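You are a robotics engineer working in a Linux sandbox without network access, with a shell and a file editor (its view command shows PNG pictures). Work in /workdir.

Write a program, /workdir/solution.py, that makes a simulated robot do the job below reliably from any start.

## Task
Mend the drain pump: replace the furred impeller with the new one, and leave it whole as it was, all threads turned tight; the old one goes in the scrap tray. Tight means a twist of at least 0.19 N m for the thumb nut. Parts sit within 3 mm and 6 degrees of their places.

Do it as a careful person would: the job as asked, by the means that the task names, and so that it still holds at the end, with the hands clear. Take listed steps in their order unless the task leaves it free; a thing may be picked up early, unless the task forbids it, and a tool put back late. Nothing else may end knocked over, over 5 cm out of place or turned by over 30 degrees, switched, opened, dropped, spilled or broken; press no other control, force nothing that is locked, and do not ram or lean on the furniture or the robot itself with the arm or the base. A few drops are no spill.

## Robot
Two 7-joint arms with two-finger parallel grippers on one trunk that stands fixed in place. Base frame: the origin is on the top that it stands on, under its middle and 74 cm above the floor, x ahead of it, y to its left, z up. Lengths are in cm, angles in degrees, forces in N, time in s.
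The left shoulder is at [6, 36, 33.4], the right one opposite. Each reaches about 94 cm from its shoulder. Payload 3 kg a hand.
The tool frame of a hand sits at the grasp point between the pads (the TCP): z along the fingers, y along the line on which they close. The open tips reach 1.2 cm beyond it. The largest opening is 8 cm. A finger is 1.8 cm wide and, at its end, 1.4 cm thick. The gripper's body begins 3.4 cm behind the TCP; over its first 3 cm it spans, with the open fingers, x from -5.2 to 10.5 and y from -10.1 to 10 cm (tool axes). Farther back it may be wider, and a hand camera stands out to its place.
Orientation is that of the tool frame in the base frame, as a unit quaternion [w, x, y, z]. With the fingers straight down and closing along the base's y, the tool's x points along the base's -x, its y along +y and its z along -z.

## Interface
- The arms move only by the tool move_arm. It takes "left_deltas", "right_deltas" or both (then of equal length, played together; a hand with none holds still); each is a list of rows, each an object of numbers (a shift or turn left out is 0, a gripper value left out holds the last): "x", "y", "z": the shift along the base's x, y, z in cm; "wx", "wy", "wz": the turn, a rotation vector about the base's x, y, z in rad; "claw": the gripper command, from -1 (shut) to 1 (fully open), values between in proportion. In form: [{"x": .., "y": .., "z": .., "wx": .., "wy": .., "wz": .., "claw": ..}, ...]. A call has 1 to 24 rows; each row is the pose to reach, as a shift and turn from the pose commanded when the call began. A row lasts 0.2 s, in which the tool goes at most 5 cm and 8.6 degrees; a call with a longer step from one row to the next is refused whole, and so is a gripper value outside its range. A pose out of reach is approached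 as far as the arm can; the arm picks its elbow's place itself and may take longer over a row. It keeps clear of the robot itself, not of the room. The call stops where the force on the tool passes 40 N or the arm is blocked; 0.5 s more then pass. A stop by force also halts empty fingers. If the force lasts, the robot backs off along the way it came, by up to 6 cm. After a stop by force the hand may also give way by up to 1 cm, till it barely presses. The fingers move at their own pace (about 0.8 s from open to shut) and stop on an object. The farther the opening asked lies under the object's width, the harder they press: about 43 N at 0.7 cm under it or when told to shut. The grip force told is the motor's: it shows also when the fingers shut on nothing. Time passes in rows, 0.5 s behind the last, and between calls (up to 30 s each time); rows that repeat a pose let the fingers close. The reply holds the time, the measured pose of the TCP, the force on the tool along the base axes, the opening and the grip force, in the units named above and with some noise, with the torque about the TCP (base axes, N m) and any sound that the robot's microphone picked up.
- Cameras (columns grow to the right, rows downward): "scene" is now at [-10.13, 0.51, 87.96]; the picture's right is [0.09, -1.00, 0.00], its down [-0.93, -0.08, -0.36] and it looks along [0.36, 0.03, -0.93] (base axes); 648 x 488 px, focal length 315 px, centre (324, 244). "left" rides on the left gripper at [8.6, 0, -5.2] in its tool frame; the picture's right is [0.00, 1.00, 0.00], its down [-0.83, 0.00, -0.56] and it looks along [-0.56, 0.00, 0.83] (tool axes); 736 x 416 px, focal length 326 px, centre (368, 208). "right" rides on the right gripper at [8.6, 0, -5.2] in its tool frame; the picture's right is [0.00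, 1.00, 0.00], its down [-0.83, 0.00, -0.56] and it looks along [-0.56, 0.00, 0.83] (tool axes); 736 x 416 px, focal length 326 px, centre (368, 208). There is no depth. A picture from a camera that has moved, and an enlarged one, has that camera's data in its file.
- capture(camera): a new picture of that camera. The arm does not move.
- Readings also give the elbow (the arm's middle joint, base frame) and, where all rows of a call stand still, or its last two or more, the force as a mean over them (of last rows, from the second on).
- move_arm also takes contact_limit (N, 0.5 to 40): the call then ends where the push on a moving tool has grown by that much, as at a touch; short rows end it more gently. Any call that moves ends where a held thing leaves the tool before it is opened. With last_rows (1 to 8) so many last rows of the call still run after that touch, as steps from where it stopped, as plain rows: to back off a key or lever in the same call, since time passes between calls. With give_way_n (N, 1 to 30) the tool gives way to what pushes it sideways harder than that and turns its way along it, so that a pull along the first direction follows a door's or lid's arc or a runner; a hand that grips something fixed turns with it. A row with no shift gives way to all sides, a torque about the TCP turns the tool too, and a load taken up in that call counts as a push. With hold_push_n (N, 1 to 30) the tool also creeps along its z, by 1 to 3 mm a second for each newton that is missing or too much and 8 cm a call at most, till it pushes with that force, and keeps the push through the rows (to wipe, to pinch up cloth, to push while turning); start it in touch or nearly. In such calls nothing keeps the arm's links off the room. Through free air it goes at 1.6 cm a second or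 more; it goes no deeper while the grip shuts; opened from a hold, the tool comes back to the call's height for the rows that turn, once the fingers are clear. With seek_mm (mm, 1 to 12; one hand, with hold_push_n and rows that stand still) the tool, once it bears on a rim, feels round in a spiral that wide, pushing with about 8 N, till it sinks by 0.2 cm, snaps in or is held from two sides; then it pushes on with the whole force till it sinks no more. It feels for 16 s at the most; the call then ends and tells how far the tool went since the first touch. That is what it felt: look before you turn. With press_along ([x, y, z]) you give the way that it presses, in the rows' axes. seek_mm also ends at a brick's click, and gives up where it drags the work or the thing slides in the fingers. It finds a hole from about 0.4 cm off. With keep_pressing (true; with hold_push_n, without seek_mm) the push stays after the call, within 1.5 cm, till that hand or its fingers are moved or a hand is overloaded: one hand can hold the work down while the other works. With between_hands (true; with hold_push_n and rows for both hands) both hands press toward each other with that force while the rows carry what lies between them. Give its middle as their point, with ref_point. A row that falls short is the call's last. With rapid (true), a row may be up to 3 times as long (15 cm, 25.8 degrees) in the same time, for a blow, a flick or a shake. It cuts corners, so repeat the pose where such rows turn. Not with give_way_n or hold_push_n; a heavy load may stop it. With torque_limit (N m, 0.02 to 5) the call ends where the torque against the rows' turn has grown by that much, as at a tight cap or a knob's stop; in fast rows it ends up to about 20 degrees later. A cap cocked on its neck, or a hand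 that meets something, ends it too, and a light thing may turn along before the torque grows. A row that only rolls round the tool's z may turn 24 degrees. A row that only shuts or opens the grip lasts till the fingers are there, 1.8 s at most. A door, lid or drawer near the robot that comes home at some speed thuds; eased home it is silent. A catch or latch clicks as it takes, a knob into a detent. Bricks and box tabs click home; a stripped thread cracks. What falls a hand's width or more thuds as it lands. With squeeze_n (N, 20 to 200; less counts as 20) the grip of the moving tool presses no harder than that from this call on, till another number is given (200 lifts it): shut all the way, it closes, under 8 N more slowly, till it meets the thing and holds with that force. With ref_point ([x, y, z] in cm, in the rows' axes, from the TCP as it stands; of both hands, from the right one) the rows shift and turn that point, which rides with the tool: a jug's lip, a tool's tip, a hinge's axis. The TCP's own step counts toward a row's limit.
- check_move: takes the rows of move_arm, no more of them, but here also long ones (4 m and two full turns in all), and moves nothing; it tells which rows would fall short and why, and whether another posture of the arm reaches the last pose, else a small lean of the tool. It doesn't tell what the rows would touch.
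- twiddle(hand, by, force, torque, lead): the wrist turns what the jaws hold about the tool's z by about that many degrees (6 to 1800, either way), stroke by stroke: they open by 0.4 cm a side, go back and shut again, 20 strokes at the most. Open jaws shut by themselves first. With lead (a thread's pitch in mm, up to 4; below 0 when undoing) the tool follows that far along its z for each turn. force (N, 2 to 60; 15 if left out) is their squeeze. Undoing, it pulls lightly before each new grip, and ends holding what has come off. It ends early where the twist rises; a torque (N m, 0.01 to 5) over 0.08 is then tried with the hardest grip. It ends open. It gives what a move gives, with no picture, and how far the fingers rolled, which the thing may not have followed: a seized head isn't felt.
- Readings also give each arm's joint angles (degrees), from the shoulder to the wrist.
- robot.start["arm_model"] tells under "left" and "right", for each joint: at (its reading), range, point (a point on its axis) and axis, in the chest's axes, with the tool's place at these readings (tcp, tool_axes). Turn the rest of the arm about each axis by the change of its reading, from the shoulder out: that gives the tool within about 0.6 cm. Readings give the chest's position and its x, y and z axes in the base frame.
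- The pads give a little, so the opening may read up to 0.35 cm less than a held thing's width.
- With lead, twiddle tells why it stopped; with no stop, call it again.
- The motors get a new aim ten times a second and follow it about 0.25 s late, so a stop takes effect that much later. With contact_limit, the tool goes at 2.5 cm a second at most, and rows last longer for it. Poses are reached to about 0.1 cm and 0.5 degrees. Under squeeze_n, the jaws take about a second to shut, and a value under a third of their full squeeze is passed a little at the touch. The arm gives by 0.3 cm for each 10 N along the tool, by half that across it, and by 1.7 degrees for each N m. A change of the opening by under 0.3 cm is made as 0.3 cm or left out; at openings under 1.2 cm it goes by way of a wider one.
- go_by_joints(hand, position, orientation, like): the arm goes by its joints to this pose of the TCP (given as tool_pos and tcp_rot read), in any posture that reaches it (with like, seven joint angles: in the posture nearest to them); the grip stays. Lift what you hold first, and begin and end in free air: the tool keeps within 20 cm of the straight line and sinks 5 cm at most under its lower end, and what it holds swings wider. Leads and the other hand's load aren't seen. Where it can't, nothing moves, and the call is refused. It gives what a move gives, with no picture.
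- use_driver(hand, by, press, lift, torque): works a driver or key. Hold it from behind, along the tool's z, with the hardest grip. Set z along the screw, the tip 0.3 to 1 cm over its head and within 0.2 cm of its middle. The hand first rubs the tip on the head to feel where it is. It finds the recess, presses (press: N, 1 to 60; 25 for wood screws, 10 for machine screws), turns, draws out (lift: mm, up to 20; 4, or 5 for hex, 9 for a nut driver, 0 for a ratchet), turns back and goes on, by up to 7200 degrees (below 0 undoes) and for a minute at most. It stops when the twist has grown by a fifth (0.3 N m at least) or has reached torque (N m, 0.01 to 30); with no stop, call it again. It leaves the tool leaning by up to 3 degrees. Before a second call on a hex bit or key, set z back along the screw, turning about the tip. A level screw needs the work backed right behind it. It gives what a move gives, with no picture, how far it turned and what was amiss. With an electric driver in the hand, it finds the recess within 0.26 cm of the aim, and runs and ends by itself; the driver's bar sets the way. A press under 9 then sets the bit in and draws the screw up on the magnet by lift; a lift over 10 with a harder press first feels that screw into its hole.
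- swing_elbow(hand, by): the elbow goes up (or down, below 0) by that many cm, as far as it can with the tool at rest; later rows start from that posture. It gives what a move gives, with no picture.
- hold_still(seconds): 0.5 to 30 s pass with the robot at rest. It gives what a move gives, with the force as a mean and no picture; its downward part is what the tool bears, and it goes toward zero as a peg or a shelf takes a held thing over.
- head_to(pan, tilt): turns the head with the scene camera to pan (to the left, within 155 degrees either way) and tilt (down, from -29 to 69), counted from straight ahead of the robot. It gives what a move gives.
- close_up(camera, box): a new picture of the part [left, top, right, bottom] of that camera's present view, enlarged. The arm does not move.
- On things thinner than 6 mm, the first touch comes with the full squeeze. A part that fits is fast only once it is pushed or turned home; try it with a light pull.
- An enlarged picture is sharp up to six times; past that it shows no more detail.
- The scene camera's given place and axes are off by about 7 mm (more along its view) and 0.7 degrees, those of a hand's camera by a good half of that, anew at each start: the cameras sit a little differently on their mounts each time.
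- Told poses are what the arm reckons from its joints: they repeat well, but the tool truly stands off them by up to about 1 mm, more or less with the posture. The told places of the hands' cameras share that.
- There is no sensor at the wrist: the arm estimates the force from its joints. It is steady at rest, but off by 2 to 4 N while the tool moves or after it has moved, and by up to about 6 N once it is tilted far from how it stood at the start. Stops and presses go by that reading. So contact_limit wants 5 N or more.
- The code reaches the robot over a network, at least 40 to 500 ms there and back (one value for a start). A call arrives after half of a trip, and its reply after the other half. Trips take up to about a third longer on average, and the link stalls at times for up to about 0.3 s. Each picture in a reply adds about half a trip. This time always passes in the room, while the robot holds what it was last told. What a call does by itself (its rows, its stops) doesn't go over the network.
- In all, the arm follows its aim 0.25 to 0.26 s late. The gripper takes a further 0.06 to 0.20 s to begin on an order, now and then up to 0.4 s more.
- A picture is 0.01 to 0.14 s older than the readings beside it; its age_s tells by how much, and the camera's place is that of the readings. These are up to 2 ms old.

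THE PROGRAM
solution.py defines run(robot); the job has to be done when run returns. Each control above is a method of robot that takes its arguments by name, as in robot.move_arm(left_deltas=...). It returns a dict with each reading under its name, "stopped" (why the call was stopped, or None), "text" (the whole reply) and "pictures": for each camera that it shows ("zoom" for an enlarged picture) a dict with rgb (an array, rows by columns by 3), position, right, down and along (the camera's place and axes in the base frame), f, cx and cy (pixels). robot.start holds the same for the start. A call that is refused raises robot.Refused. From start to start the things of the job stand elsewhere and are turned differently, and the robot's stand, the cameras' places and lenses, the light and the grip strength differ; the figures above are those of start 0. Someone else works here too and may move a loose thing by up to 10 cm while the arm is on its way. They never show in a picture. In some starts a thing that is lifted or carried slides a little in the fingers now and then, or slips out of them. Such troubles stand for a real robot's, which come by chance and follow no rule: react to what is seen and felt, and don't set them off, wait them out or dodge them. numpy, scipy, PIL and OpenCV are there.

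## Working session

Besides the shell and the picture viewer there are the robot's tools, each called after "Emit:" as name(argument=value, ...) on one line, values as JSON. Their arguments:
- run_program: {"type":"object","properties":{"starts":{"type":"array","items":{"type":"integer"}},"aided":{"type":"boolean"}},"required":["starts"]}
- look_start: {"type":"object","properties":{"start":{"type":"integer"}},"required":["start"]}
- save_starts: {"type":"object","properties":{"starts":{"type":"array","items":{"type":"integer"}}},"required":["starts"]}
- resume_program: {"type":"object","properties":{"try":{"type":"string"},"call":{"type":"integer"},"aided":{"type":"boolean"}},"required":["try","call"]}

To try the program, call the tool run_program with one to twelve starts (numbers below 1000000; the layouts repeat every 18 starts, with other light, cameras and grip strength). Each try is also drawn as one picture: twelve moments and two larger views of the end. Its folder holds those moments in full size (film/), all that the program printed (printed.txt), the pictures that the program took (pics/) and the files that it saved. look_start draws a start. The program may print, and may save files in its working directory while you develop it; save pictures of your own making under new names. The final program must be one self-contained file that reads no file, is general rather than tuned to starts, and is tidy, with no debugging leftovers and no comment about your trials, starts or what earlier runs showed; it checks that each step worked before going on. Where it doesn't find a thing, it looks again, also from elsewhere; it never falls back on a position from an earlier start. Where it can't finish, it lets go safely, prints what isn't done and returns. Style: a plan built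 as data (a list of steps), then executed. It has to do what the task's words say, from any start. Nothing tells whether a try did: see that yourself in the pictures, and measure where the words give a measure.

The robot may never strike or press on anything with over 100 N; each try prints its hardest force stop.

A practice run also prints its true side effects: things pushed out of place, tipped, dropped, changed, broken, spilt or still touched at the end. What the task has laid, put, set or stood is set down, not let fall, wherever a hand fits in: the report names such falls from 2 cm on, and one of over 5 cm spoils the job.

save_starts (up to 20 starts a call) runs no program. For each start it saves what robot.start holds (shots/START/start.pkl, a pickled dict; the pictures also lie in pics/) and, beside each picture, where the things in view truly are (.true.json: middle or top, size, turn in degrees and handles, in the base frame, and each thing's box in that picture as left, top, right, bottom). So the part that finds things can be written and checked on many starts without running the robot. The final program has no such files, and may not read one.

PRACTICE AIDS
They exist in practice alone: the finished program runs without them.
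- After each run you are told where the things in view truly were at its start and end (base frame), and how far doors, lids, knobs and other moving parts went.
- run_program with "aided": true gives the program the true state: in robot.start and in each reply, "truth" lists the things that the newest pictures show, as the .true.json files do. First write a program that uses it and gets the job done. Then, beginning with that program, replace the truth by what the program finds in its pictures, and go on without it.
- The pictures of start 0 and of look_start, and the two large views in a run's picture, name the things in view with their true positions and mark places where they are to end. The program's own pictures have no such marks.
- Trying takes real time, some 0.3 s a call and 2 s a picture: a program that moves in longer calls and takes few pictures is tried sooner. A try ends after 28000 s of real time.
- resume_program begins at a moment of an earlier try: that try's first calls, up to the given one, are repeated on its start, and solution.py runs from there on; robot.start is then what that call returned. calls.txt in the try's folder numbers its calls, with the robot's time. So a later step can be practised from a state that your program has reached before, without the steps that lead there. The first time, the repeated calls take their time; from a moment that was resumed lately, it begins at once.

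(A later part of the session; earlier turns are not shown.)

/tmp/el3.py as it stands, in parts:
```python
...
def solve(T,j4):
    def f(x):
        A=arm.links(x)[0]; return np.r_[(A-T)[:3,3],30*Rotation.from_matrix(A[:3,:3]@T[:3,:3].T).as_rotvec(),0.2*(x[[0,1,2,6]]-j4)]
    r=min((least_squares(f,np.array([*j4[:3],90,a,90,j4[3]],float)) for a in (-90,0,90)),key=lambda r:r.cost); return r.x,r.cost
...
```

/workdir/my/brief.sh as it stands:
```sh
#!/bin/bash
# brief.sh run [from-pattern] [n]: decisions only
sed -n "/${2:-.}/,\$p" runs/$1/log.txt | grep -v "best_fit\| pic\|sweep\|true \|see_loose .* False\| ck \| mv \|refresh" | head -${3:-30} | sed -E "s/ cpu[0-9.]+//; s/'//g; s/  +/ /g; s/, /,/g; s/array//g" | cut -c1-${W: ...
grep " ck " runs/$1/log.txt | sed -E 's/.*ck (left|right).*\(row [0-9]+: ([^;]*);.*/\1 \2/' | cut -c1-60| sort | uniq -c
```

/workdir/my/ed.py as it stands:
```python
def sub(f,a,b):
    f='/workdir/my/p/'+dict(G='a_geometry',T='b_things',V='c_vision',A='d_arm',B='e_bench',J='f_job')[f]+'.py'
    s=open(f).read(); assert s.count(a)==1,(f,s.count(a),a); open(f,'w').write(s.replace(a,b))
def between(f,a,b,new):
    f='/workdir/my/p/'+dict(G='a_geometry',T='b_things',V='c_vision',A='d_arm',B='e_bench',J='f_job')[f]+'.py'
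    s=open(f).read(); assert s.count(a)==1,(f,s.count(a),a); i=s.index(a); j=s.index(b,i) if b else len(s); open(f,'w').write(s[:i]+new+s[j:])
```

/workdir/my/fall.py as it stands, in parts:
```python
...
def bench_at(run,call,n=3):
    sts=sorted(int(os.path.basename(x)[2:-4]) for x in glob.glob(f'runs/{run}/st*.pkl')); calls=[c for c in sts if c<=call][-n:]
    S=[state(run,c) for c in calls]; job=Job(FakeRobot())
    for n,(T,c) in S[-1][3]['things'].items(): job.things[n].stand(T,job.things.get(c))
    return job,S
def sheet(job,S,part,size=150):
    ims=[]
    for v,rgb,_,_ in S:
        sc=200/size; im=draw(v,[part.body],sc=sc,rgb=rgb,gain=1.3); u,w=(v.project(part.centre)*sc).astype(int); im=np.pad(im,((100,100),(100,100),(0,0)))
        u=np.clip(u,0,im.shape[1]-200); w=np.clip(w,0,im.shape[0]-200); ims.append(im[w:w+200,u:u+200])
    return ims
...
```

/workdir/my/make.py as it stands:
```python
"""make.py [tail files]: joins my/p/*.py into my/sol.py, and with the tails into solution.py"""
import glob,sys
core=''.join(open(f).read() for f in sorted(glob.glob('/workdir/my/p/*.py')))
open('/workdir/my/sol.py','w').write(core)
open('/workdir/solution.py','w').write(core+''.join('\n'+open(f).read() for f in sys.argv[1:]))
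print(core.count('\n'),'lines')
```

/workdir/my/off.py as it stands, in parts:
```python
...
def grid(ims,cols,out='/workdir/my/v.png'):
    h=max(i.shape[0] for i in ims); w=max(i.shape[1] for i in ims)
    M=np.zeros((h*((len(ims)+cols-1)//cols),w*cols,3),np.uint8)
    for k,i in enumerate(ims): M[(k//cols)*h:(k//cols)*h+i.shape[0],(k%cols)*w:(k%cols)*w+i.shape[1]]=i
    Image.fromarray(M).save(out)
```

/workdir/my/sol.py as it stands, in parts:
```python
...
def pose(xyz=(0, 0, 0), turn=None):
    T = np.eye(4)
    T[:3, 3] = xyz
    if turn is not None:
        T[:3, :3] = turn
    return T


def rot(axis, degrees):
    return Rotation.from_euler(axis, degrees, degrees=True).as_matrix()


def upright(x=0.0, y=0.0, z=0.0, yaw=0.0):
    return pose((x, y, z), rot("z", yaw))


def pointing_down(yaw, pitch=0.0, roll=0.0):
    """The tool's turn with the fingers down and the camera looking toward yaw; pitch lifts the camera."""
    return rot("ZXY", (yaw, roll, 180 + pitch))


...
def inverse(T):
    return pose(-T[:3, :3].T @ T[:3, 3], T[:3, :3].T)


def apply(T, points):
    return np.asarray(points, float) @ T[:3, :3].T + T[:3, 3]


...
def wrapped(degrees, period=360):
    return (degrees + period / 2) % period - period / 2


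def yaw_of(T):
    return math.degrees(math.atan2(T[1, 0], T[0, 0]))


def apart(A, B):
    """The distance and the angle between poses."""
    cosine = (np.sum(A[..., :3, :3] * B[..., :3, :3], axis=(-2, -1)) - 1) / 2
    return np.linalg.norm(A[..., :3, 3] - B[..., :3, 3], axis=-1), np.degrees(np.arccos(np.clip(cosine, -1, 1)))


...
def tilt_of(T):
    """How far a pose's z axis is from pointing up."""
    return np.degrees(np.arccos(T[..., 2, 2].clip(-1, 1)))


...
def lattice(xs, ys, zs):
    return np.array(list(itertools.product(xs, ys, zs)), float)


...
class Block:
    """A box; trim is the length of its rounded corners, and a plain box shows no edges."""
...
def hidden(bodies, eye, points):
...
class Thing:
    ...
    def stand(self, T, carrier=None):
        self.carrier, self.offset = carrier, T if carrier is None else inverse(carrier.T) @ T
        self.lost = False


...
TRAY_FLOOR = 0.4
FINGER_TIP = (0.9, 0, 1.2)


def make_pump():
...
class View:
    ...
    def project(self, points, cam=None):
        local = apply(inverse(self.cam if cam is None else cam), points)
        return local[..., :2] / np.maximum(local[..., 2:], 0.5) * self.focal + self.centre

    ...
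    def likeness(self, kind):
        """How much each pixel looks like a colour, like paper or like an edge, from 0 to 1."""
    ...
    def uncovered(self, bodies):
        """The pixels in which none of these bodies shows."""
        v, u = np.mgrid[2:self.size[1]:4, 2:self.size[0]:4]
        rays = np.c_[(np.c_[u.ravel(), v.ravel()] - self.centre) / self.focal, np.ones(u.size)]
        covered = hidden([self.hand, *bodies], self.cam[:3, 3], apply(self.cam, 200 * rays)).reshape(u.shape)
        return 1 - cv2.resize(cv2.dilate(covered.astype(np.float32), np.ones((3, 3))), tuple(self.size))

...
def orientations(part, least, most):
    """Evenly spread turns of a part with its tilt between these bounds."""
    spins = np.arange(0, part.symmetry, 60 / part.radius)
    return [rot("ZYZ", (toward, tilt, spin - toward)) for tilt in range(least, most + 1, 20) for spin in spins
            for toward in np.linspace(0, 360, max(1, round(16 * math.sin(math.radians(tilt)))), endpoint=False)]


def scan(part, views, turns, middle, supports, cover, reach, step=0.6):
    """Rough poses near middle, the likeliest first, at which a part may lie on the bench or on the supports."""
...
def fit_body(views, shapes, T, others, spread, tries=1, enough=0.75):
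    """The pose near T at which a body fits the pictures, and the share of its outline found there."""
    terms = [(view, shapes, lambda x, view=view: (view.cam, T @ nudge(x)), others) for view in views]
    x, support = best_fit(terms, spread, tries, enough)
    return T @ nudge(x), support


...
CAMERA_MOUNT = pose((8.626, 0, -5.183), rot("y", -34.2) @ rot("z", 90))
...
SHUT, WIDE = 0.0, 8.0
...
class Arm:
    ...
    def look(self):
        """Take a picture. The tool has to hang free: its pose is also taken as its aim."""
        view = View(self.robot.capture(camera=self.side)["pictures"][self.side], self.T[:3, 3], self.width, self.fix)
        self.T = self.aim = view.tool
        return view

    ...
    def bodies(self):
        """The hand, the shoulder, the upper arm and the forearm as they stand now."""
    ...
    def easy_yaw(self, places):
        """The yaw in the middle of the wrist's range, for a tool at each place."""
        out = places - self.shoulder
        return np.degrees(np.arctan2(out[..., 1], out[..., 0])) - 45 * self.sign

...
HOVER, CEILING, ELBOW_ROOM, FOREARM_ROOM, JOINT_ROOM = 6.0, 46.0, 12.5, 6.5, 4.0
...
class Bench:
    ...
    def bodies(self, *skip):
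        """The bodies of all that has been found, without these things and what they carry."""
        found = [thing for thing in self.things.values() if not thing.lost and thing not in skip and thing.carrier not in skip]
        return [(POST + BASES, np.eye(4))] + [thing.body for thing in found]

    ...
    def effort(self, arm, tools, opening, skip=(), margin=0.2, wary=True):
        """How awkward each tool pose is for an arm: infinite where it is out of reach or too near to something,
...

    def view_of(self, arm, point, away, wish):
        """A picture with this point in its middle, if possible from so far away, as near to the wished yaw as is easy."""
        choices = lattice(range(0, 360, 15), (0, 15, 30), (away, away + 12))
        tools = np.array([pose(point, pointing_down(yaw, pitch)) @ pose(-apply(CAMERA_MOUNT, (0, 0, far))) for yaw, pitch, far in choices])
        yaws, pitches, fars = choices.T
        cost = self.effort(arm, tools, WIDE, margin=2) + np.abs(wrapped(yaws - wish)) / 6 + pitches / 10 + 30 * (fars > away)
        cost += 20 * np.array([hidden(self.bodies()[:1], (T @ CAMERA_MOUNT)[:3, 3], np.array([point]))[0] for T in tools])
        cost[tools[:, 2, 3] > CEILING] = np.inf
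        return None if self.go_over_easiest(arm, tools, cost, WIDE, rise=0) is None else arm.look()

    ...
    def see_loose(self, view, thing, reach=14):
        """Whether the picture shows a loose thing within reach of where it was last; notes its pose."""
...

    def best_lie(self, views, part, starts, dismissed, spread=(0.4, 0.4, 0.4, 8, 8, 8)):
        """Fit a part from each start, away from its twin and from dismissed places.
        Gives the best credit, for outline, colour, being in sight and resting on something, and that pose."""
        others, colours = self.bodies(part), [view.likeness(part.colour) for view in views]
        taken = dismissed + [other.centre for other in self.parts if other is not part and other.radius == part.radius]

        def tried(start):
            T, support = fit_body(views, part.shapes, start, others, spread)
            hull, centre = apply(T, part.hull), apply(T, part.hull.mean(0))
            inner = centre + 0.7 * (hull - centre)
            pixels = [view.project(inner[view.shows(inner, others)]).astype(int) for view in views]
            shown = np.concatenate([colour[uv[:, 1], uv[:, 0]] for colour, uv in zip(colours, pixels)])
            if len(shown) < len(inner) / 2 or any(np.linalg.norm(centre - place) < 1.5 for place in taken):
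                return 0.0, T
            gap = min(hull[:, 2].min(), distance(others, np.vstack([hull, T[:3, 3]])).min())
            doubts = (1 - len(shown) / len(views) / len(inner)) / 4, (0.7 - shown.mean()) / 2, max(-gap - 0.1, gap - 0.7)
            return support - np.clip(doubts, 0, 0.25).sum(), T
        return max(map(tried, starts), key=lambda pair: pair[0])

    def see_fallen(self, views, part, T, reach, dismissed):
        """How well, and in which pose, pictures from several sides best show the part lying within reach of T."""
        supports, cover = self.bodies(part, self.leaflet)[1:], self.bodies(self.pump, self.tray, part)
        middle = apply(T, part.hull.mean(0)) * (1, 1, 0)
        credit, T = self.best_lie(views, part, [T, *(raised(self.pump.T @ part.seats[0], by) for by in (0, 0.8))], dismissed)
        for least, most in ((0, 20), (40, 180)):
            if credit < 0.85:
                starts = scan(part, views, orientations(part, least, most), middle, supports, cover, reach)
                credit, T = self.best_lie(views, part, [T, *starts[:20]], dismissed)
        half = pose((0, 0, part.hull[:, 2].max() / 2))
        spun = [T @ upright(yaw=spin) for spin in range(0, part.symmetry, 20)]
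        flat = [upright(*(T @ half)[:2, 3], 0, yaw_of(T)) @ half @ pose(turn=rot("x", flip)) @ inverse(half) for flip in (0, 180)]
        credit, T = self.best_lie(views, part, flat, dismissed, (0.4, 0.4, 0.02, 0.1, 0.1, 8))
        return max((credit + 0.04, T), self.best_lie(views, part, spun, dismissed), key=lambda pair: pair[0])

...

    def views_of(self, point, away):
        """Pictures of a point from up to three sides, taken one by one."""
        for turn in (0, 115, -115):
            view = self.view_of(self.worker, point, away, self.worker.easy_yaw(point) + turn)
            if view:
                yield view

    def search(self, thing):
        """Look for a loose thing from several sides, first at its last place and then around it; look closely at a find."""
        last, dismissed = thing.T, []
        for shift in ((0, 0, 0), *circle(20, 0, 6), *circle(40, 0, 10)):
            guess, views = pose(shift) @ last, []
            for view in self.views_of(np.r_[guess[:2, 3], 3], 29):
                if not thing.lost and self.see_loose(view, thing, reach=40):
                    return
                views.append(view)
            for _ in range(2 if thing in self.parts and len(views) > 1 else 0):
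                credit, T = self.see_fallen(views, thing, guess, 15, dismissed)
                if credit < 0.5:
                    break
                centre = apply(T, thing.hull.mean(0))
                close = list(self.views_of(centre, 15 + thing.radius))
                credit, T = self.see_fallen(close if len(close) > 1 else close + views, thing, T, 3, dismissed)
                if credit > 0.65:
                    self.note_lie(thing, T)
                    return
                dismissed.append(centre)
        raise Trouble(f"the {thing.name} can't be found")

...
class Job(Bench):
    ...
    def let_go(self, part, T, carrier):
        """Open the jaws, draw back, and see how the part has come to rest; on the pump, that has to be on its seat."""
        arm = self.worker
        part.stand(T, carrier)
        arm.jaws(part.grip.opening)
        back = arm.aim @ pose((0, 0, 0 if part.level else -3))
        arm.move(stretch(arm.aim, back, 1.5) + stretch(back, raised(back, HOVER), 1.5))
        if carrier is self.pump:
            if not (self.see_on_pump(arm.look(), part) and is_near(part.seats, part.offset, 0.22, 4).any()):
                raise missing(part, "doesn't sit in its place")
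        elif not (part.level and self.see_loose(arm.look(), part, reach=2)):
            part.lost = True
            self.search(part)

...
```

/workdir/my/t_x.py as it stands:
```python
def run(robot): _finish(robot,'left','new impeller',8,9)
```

View /workdir/my/v.png

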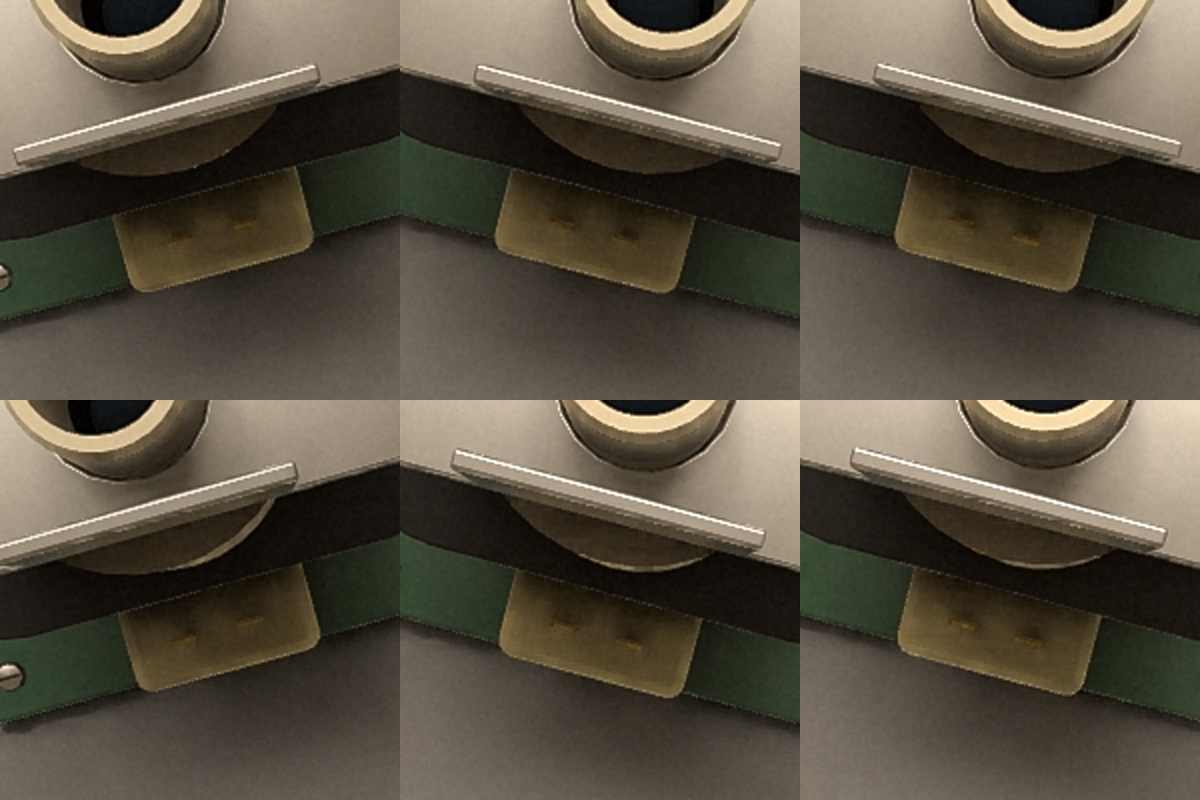

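```bash
cd /workdir && cat > /tmp/e4.py <<'E'
import sys; sys.path.insert(0,'/workdir/my')
from ed import *
sub('T','''FINGER_TIP = (0.9, 0, 1.2)
''','''FINGER_TIP = (0.9, 0, 1.2)
COIL = [Block((2.5, 5.8), (-2.5, 2.5), (0.6, 5))]
''')
sub('B','''    def best_lie(self''','''    def lookalikes(self, part):
        """The bodies, not being parts, that have this part's colour."""
        return [(COIL, self.pump.T)] if part.colour == "brass" else []

    def best_lie(self''')
sub('B','''        others, colours = self.bodies(part), [view.likeness(part.colour) for view in views]
''','''        others = self.bodies(part)
        colours = [view.likeness(part.colour) * view.uncovered(self.lookalikes(part)) for view in views]
''')
sub('B','self.bodies(self.pump, self.tray, part)\n','self.bodies(self.pump, self.tray, part) + self.lookalikes(part)\n')
E
python3 /tmp/e4.py && python3 my/make.py my/t_log.py && cat > /tmp/regr.py <<'E'
import sys; sys.path.insert(0,'/workdir/my')
from fall import *
import re
for a in sys.argv[1:]:
    run,call,name,reach=a.split(':'); job,S=bench_at(run,int(call)); part=[p for p in job.parts if p.name.startswith(name)][0]
    views=[s[0] for s in S]; A=sum(np.eye(3)-np.outer(v.cam[:3,2],v.cam[:3,2]) for v in views); b=sum((np.eye(3)-np.outer(v.cam[:3,2],v.cam[:3,2]))@v.cam[:3,3] for v in views); mid=np.linalg.solve(A,b)
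    part.stand(upright(*mid[:2],mid[2] if reach=='3' else 0)); part.lost=True; t=time.time()
    sup,T=job.see_fallen(views,part,part.T,int(reach),[]); print(a,f'{sup:.2f}',T[:3,3].round(2),round(float(tilt_of(T))),f'{time.time()-t:.0f}s',flush=True)
E
python3 /tmp/regr.py 039_start10:454:left:15 039_start10:464:left:3 039_start10:652:left:3 039_start10:597:left:3 039_start10:586:left:15 039_start10:688:left:15 039_start10:699:left:3; grep -H "see_fallen \(left\|right\) nut" runs/03[049]*/log.txt | grep -v 039_start10 | sed -E 's/runs.//; s/.log.txt:\[/ /; s/ [0-9]+s\] see_fallen//; s/ cpu.*//; s/, /,/g' | cut -c1-150 | head -70
```

```text
1719 lines
039_start10:454:left:15 0.32 [20.77 12.58  3.58] 100 11s
039_start10:464:left:3 0.51 [32.67  4.8  10.14] 93 8s
039_start10:652:left:3 0.50 [32.7   5.38 10.74] 94 7s
039_start10:597:left:3 0.38 [34.26  4.24  2.67] 24 7s
039_start10:586:left:15 0.32 [30.51  6.56 13.42] 139 12s
039_start10:688:left:15 0.30 [30.32  6.69 12.73] 36 11s
039_start10:699:left:3 0.37 [34.17  9.44  9.31] 92 7s
034_start1 369 left nut reach15 0.86 (26.67 16.01 -0.00 y0.8 l0.0) TRUE [([26.7,16.0,0.7],-79.0,0),([38.0,-4.0,0.7],-119.0,0)]
034_start1 380 left nut reach3 1.01 (26.68 16.02 0.01 y1.5 l0.0) TRUE [([26.7,16.0,0.7],-79.0,0),([38.0,-4.0,0.7],-119.0,0)]
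034_start11 834 right nut reach15 0.88 (29.20 -3.28 1.24 y-6.6 l92.9) TRUE [([31.0,11.6,11.8],-154.0,0),([29.2,-2.6,1.3],-5.0,90)]
034_start11 844 right nut reach3 0.92 (29.26 -3.28 1.28 y-3.9 l90.1) TRUE [([31.0,11.6,11.8],-154.0,0),([29.2,-2.6,1.3],-5.0,90)]
034_start11 870 right nut reach15 0.87 (42.71 -13.68 1.19 y1.9 l92.3) TRUE [([31.0,11.6,11.8],-154.0,0),([42.6,-13.0,1.2],2.0,90)]
034_start11 880 right nut reach3 0.86 (42.70 -13.65 1.18 y1.7 l89.9) TRUE [([31.0,11.6,11.8],-154.0,0),([42.6,-13.0,1.2],2.0,90)]
034_start11 907 right nut reach15 0.69 (43.26 -17.99 1.40 y0.2 l180.0) TRUE [([31.0,11.6,11.8],-154.0,0),([43.0,-13.8,6.9],1.0,21)]
034_start11 918 right nut reach3 0.89 (43.25 -18.01 1.41 y-0.3 l180.0) TRUE [([31.0,11.6,11.8],-154.0,0),([43.0,-13.8,6.9],1.0,21)]
034_start11 956 right nut reach15 0.93 (43.02 -13.32 1.16 y-33.0 l88.7) TRUE [([31.0,11.6,11.8],-154.0,0),([42.6,-13.9,1.3],-33.0,90)]
034_start11 966 right nut reach3 0.84 (43.03 -13.30 1.26 y-33.3 l90.4) TRUE [([31.0,11.6,11.8],-154.0,0),([42.6,-13.9,1.3],-33.0,90)]
034_start11 995 right nut reach15 0.97 (31.14 -17.10 0.00 y0.1 l0.0) TRUE [([31.0,11.6,11.8],-154.0,0),([31.0,-17.1,0.7],-28.0,0)]
034_start11 1005 right nut reach3 0.97 (31.11 -17.09 0.01 y0.9 l0.0) TRUE [([31.0,11.6,11.8],-154.0,0),([31.0,-17.1,0.7],-28.0,0)]
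034_start15 82 left nut reach15 0.89 (25.90 6.59 11.69 y0.6 l2.1) TRUE [([26.0,6.6,12.4],6.0,0),([26.0,-2.6,11.8],-90.0,0)]
034_start15 92 left nut reach3 0.94 (25.91 6.62 11.68 y0.8 l1.7) TRUE [([26.0,6.6,12.4],6.0,0),([26.0,-2.6,11.8],-90.0,0)]
034_start15 760 right nut reach15 0.82 (24.20 17.04 -0.00 y-1.4 l0.0) TRUE [([26.0,6.6,11.8],-129.0,0),([24.2,17.0,0.7],-101.0,0)]
034_start15 772 right nut reach3 1.00 (24.14 17.07 -0.01 y-0.6 l0.0) TRUE [([26.0,6.6,11.8],-129.0,0),([24.2,17.0,0.7],-101.0,0)]
034_start17 81 left nut reach15 0.81 (30.96 6.56 11.67 y1.0 l2.5) TRUE [([31.0,6.6,12.4],1.0,0),([31.0,-2.6,11.8],-90.0,0)]
034_start17 91 left nut reach3 0.81 (30.98 6.58 11.66 y1.0 l2.4) TRUE [([31.0,6.6,12.4],1.0,0),([31.0,-2.6,11.8],-90.0,0)]
034_start17 171 right nut reach15 0.83 (30.97 -2.56 11.71 y0.4 l2.2) TRUE [([40.0,-13.0,0.7],-150.0,0),([31.0,-2.6,12.4],-5.0,0)]
034_start17 182 right nut reach3 0.92 (30.97 -2.61 11.66 y0.4 l1.7) TRUE [([40.0,-13.0,0.7],-150.0,0),([31.0,-2.6,12.4],-5.0,0)]
034_start17 545 left nut reach15 0.84 (39.93 -12.89 -0.00 y-1.1 l0.0) TRUE [([39.9,-12.9,0.7],-130.0,0),([19.0,14.0,0.7],-153.0,0)]
034_start17 555 left nut reach3 0.93 (39.94 -12.92 -0.03 y-0.6 l0.0) TRUE [([39.9,-12.9,0.7],-130.0,0),([19.0,14.0,0.7],-153.0,0)]
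034_start17 646 right nut reach15 0.85 (19.42 13.78 -0.00 y0.1 l0.0) TRUE [([31.0,6.6,11.8],-112.0,0),([19.4,13.8,0.7],-152.0,0)]
034_start17 656 right nut reach3 0.90 (19.41 13.74 -0.05 y0.8 l0.0) TRUE [([31.0,6.6,11.8],-112.0,0),([19.4,13.8,0.7],-152.0,0)]
034_start2 84 left nut reach15 0.99 (34.90 -19.34 11.67 y45.4 l1.0) TRUE [([34.9,-19.4,12.4],-18.0,0),([41.4,-25.9,11.8],-44.0,0)]
034_start2 94 left nut reach3 0.96 (34.92 -19.32 11.63 y46.0 l0.6) TRUE [([34.9,-19.4,12.4],-18.0,0),([41.4,-25.9,11.8],-44.0,0)]
034_start4 154 right nut reach15 0.96 (30.96 -2.52 11.69 y0.5 l1.7) TRUE [([33.9,-12.9,0.7],-180.0,0),([31.0,-2.6,12.4],146.0,0)]
034_start4 167 right nut reach3 0.94 (30.94 -2.52 11.71 y1.0 l2.0) TRUE [([33.9,-12.9,0.7],-180.0,0),([31.0,-2.6,12.4],146.0,0)]
034_start4 478 left nut reach15 0.81 (31.72 2.22 12.82 y-5.7 l36.9) TRUE [([31.3,2.1,13.4],-165.0,36),([28.2,23.1,0.7],57.0,0)]
034_start4 490 left nut reach3 0.88 (31.69 2.24 12.85 y-5.6 l35.8) TRUE [([31.3,2.1,13.4],-165.0,36),([28.2,23.1,0.7],57.0,0)]
034_start4 594 right nut reach15 0.86 (28.68 16.94 -0.01 y0.5 l0.0) TRUE [([31.0,6.6,11.8],154.0,0),([28.7,16.8,0.7],75.0,0)]
034_start4 605 right nut reach3 1.00 (28.68 16.89 -0.01 y1.2 l0.0) TRUE [([31.0,6.6,11.8],154.0,0),([28.7,16.8,0.7],75.0,0)]
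034_start5 519 left nut reach15 0.99 (28.55 -4.75 -0.01 y0.3 l0.0) TRUE [([28.6,-4.7,0.7],-124.0,0),([14.0,15.4,0.7],-133.0,0)]
034_start5 529 left nut reach3 1.01 (28.58 -4.74 -0.02 y0.9 l0.0) TRUE [([28.6,-4.7,0.7],-124.0,0),([14.0,15.4,0.7],-133.0,0)]
034_start9 142 right nut reach15 0.96 (39.57 -5.19 -0.00 y0.3 l0.0) TRUE [([34.0,-8.0,0.7],-179.0,0),([39.6,-5.2,0.7],-133.0,0)]
034_start9 155 right nut reach3 1.00 (39.56 -5.17 -0.01 y0.8 l0.0) TRUE [([34.0,-8.0,0.7],-179.0,0),([39.6,-5.2,0.7],-133.0,0)]
034_start9 505 right nut reach15 0.94 (42.96 -7.91 0.00 y0.3 l0.0) TRUE [([31.0,11.6,11.8],-144.0,0),([42.9,-7.9,0.7],136.0,0)]
034_start9 515 right nut reach3 1.00 (42.90 -7.88 -0.01 y0.7 l0.0) TRUE [([31.0,11.6,11.8],-144.0,0),([42.9,-7.9,0.7],136.0,0)]
039_start12 136 right nut reach15 0.93 (31.24 -8.70 -0.00 y-0.0 l0.0) TRUE [([35.0,16.9,0.7],-142.0,0),([31.2,-8.7,0.7],-86.0,0)]
039_start12 146 right nut reach3 0.99 (31.23 -8.68 0.00 y0.4 l0.0) TRUE [([35.0,16.9,0.7],-142.0,0),([31.2,-8.7,0.7],-86.0,0)]
039_start14 136 right nut reach15 0.96 (30.95 25.26 -0.00 y0.3 l0.0) TRUE [([33.9,-8.1,0.7],-176.0,0),([30.9,25.2,0.7],-95.0,0)]
039_start14 146 right nut reach3 1.01 (30.93 25.25 -0.02 y0.8 l0.0) TRUE [([33.9,-8.1,0.7],-176.0,0),([30.9,25.2,0.7],-95.0,0)]
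039_start2 85 left nut reach15 0.79 (37.13 -6.46 1.39 y179.7 l180.0) TRUE [([34.9,-19.4,11.8],-45.0,0),([41.4,-25.9,11.8],-45.0,0)]
039_start2 95 left nut reach3 0.90 (37.15 -6.49 1.35 y179.5 l180.0) TRUE [([34.9,-19.4,11.8],-45.0,0),([41.4,-25.9,11.8],-45.0,0)]
039_start2 121 left nut reach15 0.87 (32.49 4.03 1.11 y30.4 l89.0) TRUE [([32.2,4.5,1.3],-149.0,90),([41.4,-25.9,11.8],-44.0,0)]
039_start2 131 left nut reach3 0.86 (32.56 3.94 1.19 y30.4 l90.1) TRUE [([32.2,4.5,1.3],-149.0,90),([41.4,-25.9,11.8],-44.0,0)]
039_start2 160 left nut reach15 0.99 (31.97 4.43 -0.02 y-29.6 l0.0) TRUE [([32.0,4.4,0.7],-164.0,0),([41.4,-25.9,11.8],-44.0,0)]
039_start2 171 left nut reach3 1.02 (31.97 4.41 -0.04 y-29.0 l0.0) TRUE [([32.0,4.4,0.7],-164.0,0),([41.4,-25.9,11.8],-44.0,0)]
039_start20 500 left nut reach15 0.80 (36.15 -15.46 0.44 y0.0 l1.9) TRUE [([36.2,-15.5,1.5],30.0,180),([29.1,-10.6,0.7],-60.0,0)]
039_start20 512 left nut reach3 0.92 (36.15 -15.48 0.52 y0.1 l1.2) TRUE [([36.2,-15.5,1.5],30.0,180),([29.1,-10.6,0.7],-60.0,0)]
039_start20 528 left nut reach15 0.78 (35.91 -15.16 0.59 y1.9 l18.3) TRUE [([36.2,-15.5,1.5],30.0,180),([29.1,-10.6,0.7],-60.0,0)]
039_start20 539 left nut reach3 0.90 (36.04 -15.38 0.52 y1.0 l7.8) TRUE [([36.2,-15.5,1.5],30.0,180),([29.1,-10.6,0.7],-60.0,0)]
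039_start20 577 left nut reach15 0.80 (36.17 -15.49 0.51 y0.1 l6.5) TRUE [([36.2,-15.5,1.5],30.0,180),([29.1,-10.6,0.7],-60.0,0)]
039_start20 589 left nut reach3 0.83 (36.32 -15.35 0.49 y-1.6 l10.2) TRUE [([36.2,-15.5,1.5],30.0,180),([29.1,-10.6,0.7],-60.0,0)]
039_start20 604 left nut reach15 0.76 (36.14 -15.43 0.52 y-0.4 l8.4) TRUE [([36.2,-15.5,1.5],30.0,180),([29.1,-10.6,0.7],-60.0,0)]
039_start20 616 left nut reach3 0.83 (36.30 -15.39 0.50 y-1.0 l7.3) TRUE [([36.2,-15.5,1.5],30.0,180),([29.1,-10.6,0.7],-60.0,0)]
039_start20 651 left nut reach15 0.75 (32.14 -43.72 -0.00 y101.2 l0.0) TRUE [([32.1,-43.6,0.7],-36.0,180),([29.1,-10.6,0.7],-60.0,0)]
039_start20 663 left nut reach3 0.74 (32.14 -43.66 1.39 y107.0 l180.0) TRUE [([32.1,-43.6,0.7],-36.0,180),([29.1,-10.6,0.7],-60.0,0)]
039_start20 696 left nut reach15 0.59 (28.60 -39.90 0.93 y7.6 l72.2) TRUE [([29.3,-40.1,1.2],68.0,90),([29.1,-10.6,0.7],-60.0,0)]
039_start20 708 left nut reach3 0.62 (29.99 -40.39 0.65 y71.3 l91.9) TRUE [([29.3,-40.1,1.2],68.0,90),([29.1,-10.6,0.7],-60.0,0)]
039_start20 708 left nut reach15 0.33 (38.33 -27.84 4.81 y-2.1 l28.6) TRUE [([29.3,-40.1,1.2],68.0,90),([29.1,-10.6,0.7],-60.0,0)]
039_start20 721 left nut reach15 0.61 (41.69 -20.61 5.48 y-2.7 l29.2) TRUE [([29.3,-40.1,1.2],68.0,90),([29.1,-10.6,0.7],-60.0,0)]
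039_start20 734 left nut reach3 0.60 (42.40 -19.23 6.48 y-61.3 l104.5) TRUE [([29.3,-40.1,1.2],68.0,90),([29.1,-10.6,0.7],-60.0,0)]
039_start20 734 left nut reach15 0.55 (40.31 -19.47 5.74 y-52.1 l99.4) TRUE [([29.3,-40.1,1.2],68.0,90),([29.1,-10.6,0.7],-60.0,0)]
039_start20 747 left nut reach3 0.61 (39.54 -18.85 4.72 y-2.5 l28.0) TRUE [([29.3,-40.1,1.2],68.0,90),([29.1,-10.6,0.7],-60.0,0)]
039_start20 760 left nut reach15 0.57 (40.78 -18.36 7.17 y-29.4 l73.3) TRUE [([29.3,-40.1,1.2],68.0,90),([29.1,-10.6,0.7],-60.0,0)]
039_start20 773 left nut reach3 0.51 (41.02 -18.11 7.55 y-43.3 l84.3) TRUE [([29.3,-40.1,1.2],68.0,90),([29.1,-10.6,0.7],-60.0,0)]
039_start20 773 left nut reach15 0.31 (16.11 -8.91 0.61 y1.5 l26.4) TRUE [([29.3,-40.1,1.2],68.0,90),([29.1,-10.6,0.7],-60.0,0)]
039_start20 888 left nut reach15 0.25 (31.57 -74.65 1.62 y67.4 l111.0) TRUE [([29.3,-40.1,1.2],68.0,90),([29.1,-10.6,0.7],-60.0,0)]
039_start20 901 left nut reach15 0.24 (30.77 -39.90 0.06 y-0.1 l12.9) TRUE [([29.3,-40.1,1.2],68.0,90),([29.1,-10.6,0.7],-60.0,0)]
```

```bash
cd /workdir && cat > /tmp/v1.py <<'E'
import sys; sys.path.insert(0,'/workdir/my')
from fall import *
ims=[]
for c,p in ((512,(36.2,-15.5,1.5)),(696,(29.3,-40.1,1.2)),(708,(29.3,-40.1,1.2))):
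    job,S=bench_at('039_start20',c,3)
    for v,rgb,_,_ in S:
        u,w=v.project(np.array(p)).astype(int); im=np.pad(rgb,((50,50),(50,50),(0,0)))[w:w+100,u:u+100]; ims.append(cv2.resize((im*1.5).clip(0,255).astype(np.uint8),(250,250),interpolation=cv2.INTER_CUBIC))
grid(ims,5)
E
python3 /tmp/v1.py; W=150 my/brief.sh 039_start20 "^.512 " 28 | grep -v see_fallen; grep "see_fallen left nut" runs/039_start20/log.txt | tail -4 | cut -c1-120
```

```text
[512 1270s] note_lie left nut (36.15 -15.48 0.52 y0.1 l1.2) on None
[512 1270s] ==== screw_on left nut
[512 1270s] go_over left nut False
[512 1270s] SHOVE left nut (36.15 -15.48 0.52 y0.1 l1.2)
[539 1349s] note_lie left nut (36.04 -15.38 0.52 y1.0 l7.8) on None
[557 1383s] calibrate right (38.20 -22.65 -0.02 y45.0 l0.0) [ 0.54 -0.284 -0.12 ] [0.168 0.263 0.237]
[559 1389s] go_over left nut (right,1,([121.,52.,2.]),5)
[560 1389s] see_loose left nut True (36.19 -15.42 0.53 y1.1 l8.6)
[562 1394s] !!!! TROUBLE the left nut has something in the fingers way
[589 1453s] note_lie left nut (36.32 -15.35 0.49 y-1.6 l10.2) on None
[589 1453s] ==== screw_on left nut
[589 1453s] go_over left nut False
[589 1453s] SHOVE left nut (36.32 -15.35 0.49 y-1.6 l10.2)
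[589 1453s] !!!! TROUBLE the left nut is out of the hands reach
[616 1523s] note_lie left nut (36.30 -15.39 0.50 y-1.0 l7.3) on None
[616 1523s] ==== screw_on left nut
[619 1536s] go_over left nut (right,1,([74.,53.,-0.]),5)
[620 1536s] see_loose left nut True (36.29 -15.40 0.53 y-1.1 l8.1)
[626 1550s] bring_over left nut pump None
[630 1560s] check_hold left nut askew=True (-1.22 0.11 1.31 y-102.4 l120.5)
[634 1566s] check_hold left nut askew=True (-1.48 0.08 1.36 y-101.2 l117.6)
     54 right joint 1, 2 at its end (1 is at the shoulder)
     42 right the arm would meet the robot's body
[1070 2559s] see_fallen left nut reach15 0.54 (29.80 -44.73 0.00 y5.5 l0.0) TRUE [([29.9, -45.0, 1.2], 15.0, 90), ([29.1
[1079 2583s] see_fallen left nut reach3 0.77 (30.15 -45.73 1.15 y14.8 l89.1) TRUE [([29.9, -45.0, 1.2], 15.0, 90), ([29.
[1105 2645s] see_fallen left nut reach15 0.92 (53.35 -40.60 -0.01 y0.6 l0.0) TRUE [([53.3, -40.5, 0.7], 67.0, 0), ([29.1
[1115 2674s] see_fallen left nut reach3 0.87 (53.37 -40.62 0.02 y2.3 l1.2) TRUE [([53.3, -40.5, 0.7], 67.0, 0), ([29.1, 
```

View /workdir/my/v.png

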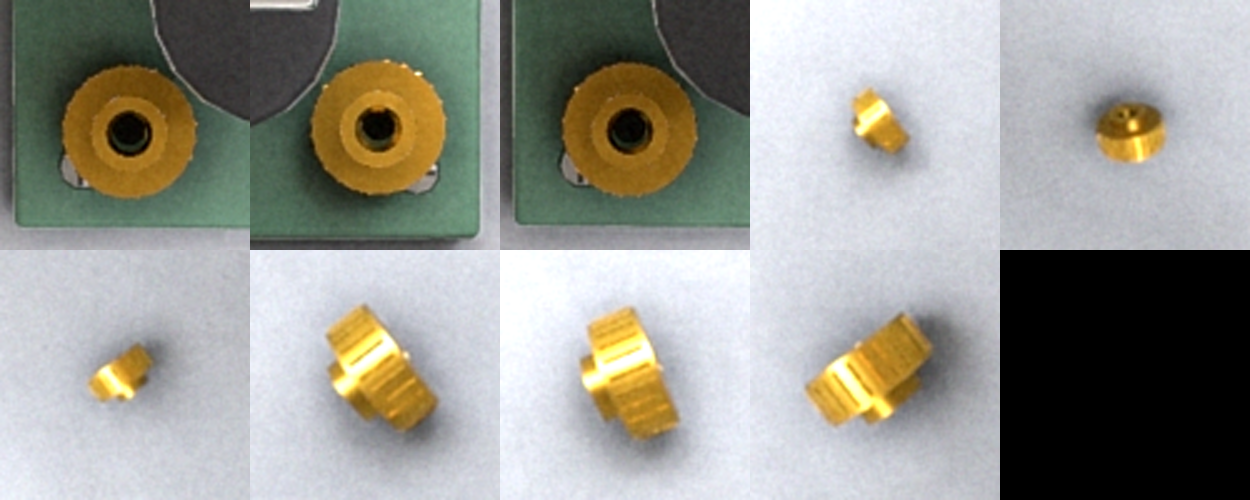

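```bash
cd /workdir && cat > /tmp/v2.py <<'E'
import sys; sys.path.insert(0,'/workdir/my')
from fall import *
np.set_printoptions(suppress=True,precision=2)
ims=[]
for c in (696,708):
    job,S=bench_at('039_start20',c,3); part=job.parts[0]; part.lost=True; views=[s[0] for s in S]
    print([v.cam[:3,3].round(1) for v in views])
    res=[]
    for yaw in range(0,360,20):
        T=pose((29.3,-40.1,1.22),rot('z',yaw)@rot('x',90))@pose((0,0,-0.7))
        cr,T=job.best_lie(views,part,[T],[]); res.append((cr,yaw,T))
    res.sort(key=lambda r:-r[0]); print([(round(r[0],2),r[1],r[2][:3,3].round(2).tolist()) for r in res[:4]]); T=res[0][2]
    print('support',fit_body(views,part.shapes,T,job.bodies(part),(0.4,0.4,0.4,8,8,8))[1],[ (v.likeness('brass')[tuple(v.project(apply(T,part.hull.mean(0)+0.7*(part.hull-part.hull.mean(0)))).astype(int).T[::-1])]).mean().round(2) for v in views])
    part.stand(T); ims+=sheet(job,S,part,70); part.lost=True
    st=scan(part,views,orientations(part,40,180),np.array([29.3,-40.1,0]),job.bodies(part,job.leaflet)[1:],job.bodies(job.pump,job.tray,part),3)
    print([ (round(float(apart(s@pose((0,0,.7)),T@pose((0,0,.7)))[0]),1),round(math.degrees(math.acos(s[:3,2]@T[:3,2])))) for s in st[:25]])
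grid(ims,6)
E
python3 /tmp/v2.py
```

```text
[array([ 26.9, -41.3,  32. ]), array([ 43.3, -49.5,  26.9]), array([ 28.4, -38.3,  32. ])]
[(np.float64(0.85), 260, [29.91, -40.42, 1.18]), (np.float64(0.85), 220, [29.9, -40.43, 1.16]), (np.float64(0.85), 240, [29.91, -40.43, 1.17]), (np.float64(0.67), 60, [28.62, -39.84, 1.46])]
support 0.845679012345679 [np.float32(0.98), np.float32(0.99), np.float32(0.98)]
[(0.0, 78), (0.1, 12), (0.0, 69), (0.1, 52), (0.1, 36), (0.1, 107), (0.1, 125), (0.1, 8), (0.1, 49), (0.5, 128), (0.5, 152), (0.1, 64), (0.1, 69), (0.1, 111), (0.1, 131), (0.5, 168), (0.6, 88), (0.5, 126), (0.1, 67), (0.1, 101), (0.1, 108), (0.0, 54), (0.5, 144), (0.1, 116), (0.1, 88)]
[array([ 27.6, -40.5,  17.5]), array([ 27.7, -40.7,  17.4]), array([ 28.9, -38.6,  17.5])]
[(np.float64(0.63), 260, [29.98, -40.39, 0.85]), (np.float64(0.63), 240, [29.98, -40.39, 0.87]), (np.float64(0.62), 60, [28.71, -39.82, 1.03]), (np.float64(0.57), 160, [29.04, -40.71, 1.4])]
support 0.8818565400843882 [np.float32(1.0), np.float32(1.0), np.float32(0.99)]
[(0.4, 12), (0.3, 78), (0.3, 107), (0.3, 70), (0.3, 108), (0.3, 124), (0.3, 52), (0.3, 148), (0.4, 110), (0.3, 88), (0.3, 69), (0.4, 66), (0.3, 54), (0.3, 49), (0.9, 72), (0.3, 63), (0.3, 36), (0.4, 56), (0.9, 86), (0.4, 53), (0.4, 128), (0.4, 88), (0.9, 57), (0.7, 131), (0.3, 92)]
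```

View /workdir/my/v.png

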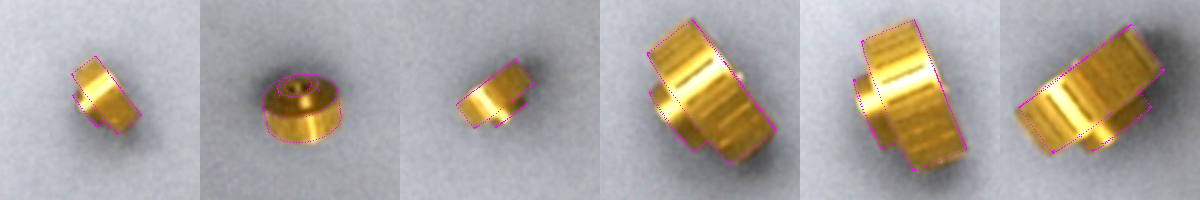

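```bash
cd /workdir && cat > /tmp/e5.py <<'E'
import sys; sys.path.insert(0,'/workdir/my')
from ed import *
between('B','    def view_of(self, arm, point, away, wish):','        cost[tools[:, 2, 3] > CEILING]','''    def view_of(self, arm, point, away, wish, earlier=()):
        """A picture with this point in its middle, if possible from so far away, near the wished yaw, and unlike earlier ones."""
        choices = lattice(range(0, 360, 15), (-15, 0, 15, 30), (away, away + 12))
        tools = np.array([pose(point, pointing_down(yaw, pitch)) @ pose(-apply(CAMERA_MOUNT, (0, 0, far)))
                          for yaw, pitch, far in choices])
        (yaws, pitches, fars), cams = choices.T, tools @ CAMERA_MOUNT
        cost = self.effort(arm, tools, WIDE, margin=2) + np.abs(wrapped(yaws - wish)) / 6 + np.abs(pitches) / 10
        cost += 30 * (fars > away) + 10 * (pitches < 0)
        cost += 20 * np.array([hidden(self.bodies()[:1], cam[:3, 3], np.array([point]))[0] for cam in cams])
        cost += sum(40 * np.exp(-(tilt_of(inverse(view.cam) @ cams) / 25) ** 2) for view in earlier)
''')
between('B','    def views_of(self, point, away):','    def search','''    def views_of(self, point, away):
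        """Pictures of a point from up to three sides, taken one by one."""
        views = []
        for turn in (0, 115, -115):
            view = self.view_of(self.worker, point, away, self.worker.easy_yaw(point) + turn, views)
            if view:
                views.append(view)
                yield view

''')
between('B','        half = pose((0, 0, part.hull[:, 2].max() / 2))','        credit, T = self.best_lie(views, part, flat','''        half = pose((0, 0, part.hull[:, 2].max() / 2))
        flips = [pose(turn=rot("x", angle)) @ inverse(half) for angle in (0, 180)]
        spun = [T @ half @ flip @ upright(yaw=spin) for flip in flips for spin in range(0, part.symmetry, 20)]
        flat = [upright(*(T @ half)[:2, 3], 0, yaw_of(T)) @ half @ flip for flip in flips]
''')
sub('J','elif not (part.level and self.see_loose(arm.look(), part, reach=2)):','elif part.askew or not self.see_loose(arm.look(), part, reach=2):')
E
python3 /tmp/e5.py && python3 my/make.py my/t_log.py && python3 /tmp/regr.py 039_start20:500:left:15 039_start20:512:left:3 039_start20:539:left:3 039_start20:589:left:3 034_start4:490:left:3 034_start17:91:left:3 039_start14:249:pump:3; grep -n "askew" my/p/*.py
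```

```text
1725 lines
039_start20:500:left:15 0.80 [ 36.16 -15.46   0.44] 2 10s
039_start20:512:left:3 0.92 [ 36.15 -15.48   0.53] 1 1s
039_start20:539:left:3 0.86 [ 36.07 -15.46   0.48] 5 1s
039_start20:589:left:3 0.82 [ 36.32 -15.35   0.49] 10 8s
034_start4:490:left:3 0.88 [31.69  2.24 12.85] 36 3s
034_start17:91:left:3 0.82 [30.98  6.58 11.66] 2 4s
039_start14:249:pump:3 0.92 [30.97  7.    7.03] 0 5s
my/p/b_things.py:54:        self.grips, self.grip, self.askew = grips, grips[0], False
my/p/f_job.py:52:        part.askew = True
my/p/f_job.py:174:        part.carrier, part.offset, part.askew = arm, held, not part.level or part.grip is not part.grips[0]
my/p/f_job.py:194:            if part.askew and carrier is self.pump:
my/p/f_job.py:205:                ready = not part.askew
my/p/f_job.py:221:        arm.come_down(tool, min(1.0 if part.askew else 0.45, room_below(tool, part.grip.opening)) - early, limit=6)
my/p/f_job.py:224:            part.askew = True
my/p/f_job.py:237:        elif part.askew or not self.see_loose(arm.look(), part, reach=2):
```

```bash
cd /workdir && python3 my/mkresume.py 039_start14 316 && echo "def run(robot): _finish(robot,'right','pump housing',4,5)" > my/t_x.py && python3 my/make.py my/t_log.py my/t_res.py my/t_x.py && sed -n '314,318p' runs/039_start14/calls.txt
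```

```text
1725 lines
314 685.7 s move_arm
315 691.2 s move_arm
316 693.3 s move_arm
317 693.8 s check_move
318 694.0 s check_move
```

Emit:
resume_program(try="039_start14", call=316, aided=true)

```text
start 14: the program ran to its end; ended at 2078 s after 750 calls; force stops 0; side effects: none; picture: runs/040_start14/film.png
truly, at the start (base frame, cm): new impeller middle [19.5, 26.2, 1.3], turned 94.0 degrees; pump housing middle [29.4, 7.0, 9.9], turned -90.0 degrees; clamp plate middle [31.0, 7.0, 11.6], turned -90.0 degrees; thumb nut middle [31.0, 11.6, 11.8], turned -90.0 degrees; thumb nut middle [31.0, 2.4, 11.8], turned -90.0 degrees; furred impeller middle [31.0, 7.0, 9.0], turned -90.0 degrees; scrap tray top [25.9, 40.2, 0.4], turned -99.0 degrees; drain pump leaflet middle [61.7, 13.6, 13.3], turned -81.0 degrees; scrap tray middle [25.9, 40.2, 1.5], turned -99.0 degrees
truly, at the end (base frame, cm): new impeller middle [19.5, 26.2, 1.3], turned 94.0 degrees; pump housing middle [41.4, -16.2, 2.9], turned 120.0 degrees; clamp plate middle [34.5, 25.3, 0.9], turned -150.0 degrees; thumb nut middle [33.9, -8.1, 0.7], turned -176.0 degrees; thumb nut middle [43.0, -4.9, 0.7], turned -126.0 degrees; furred impeller middle [31.0, 7.0, 9.0], turned -90.0 degrees; scrap tray top [25.9, 40.2, 0.4], turned -99.0 degrees; drain pump leaflet middle [61.7, 13.6, 13.3], turned -81.0 degrees; pump spares box middle [64.0, -43.0, 6.0], turned -99.0 degrees
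take off pump housing: the pump housing can't be found
take off pump housing: the right arm was stopped: out of reach
done
```

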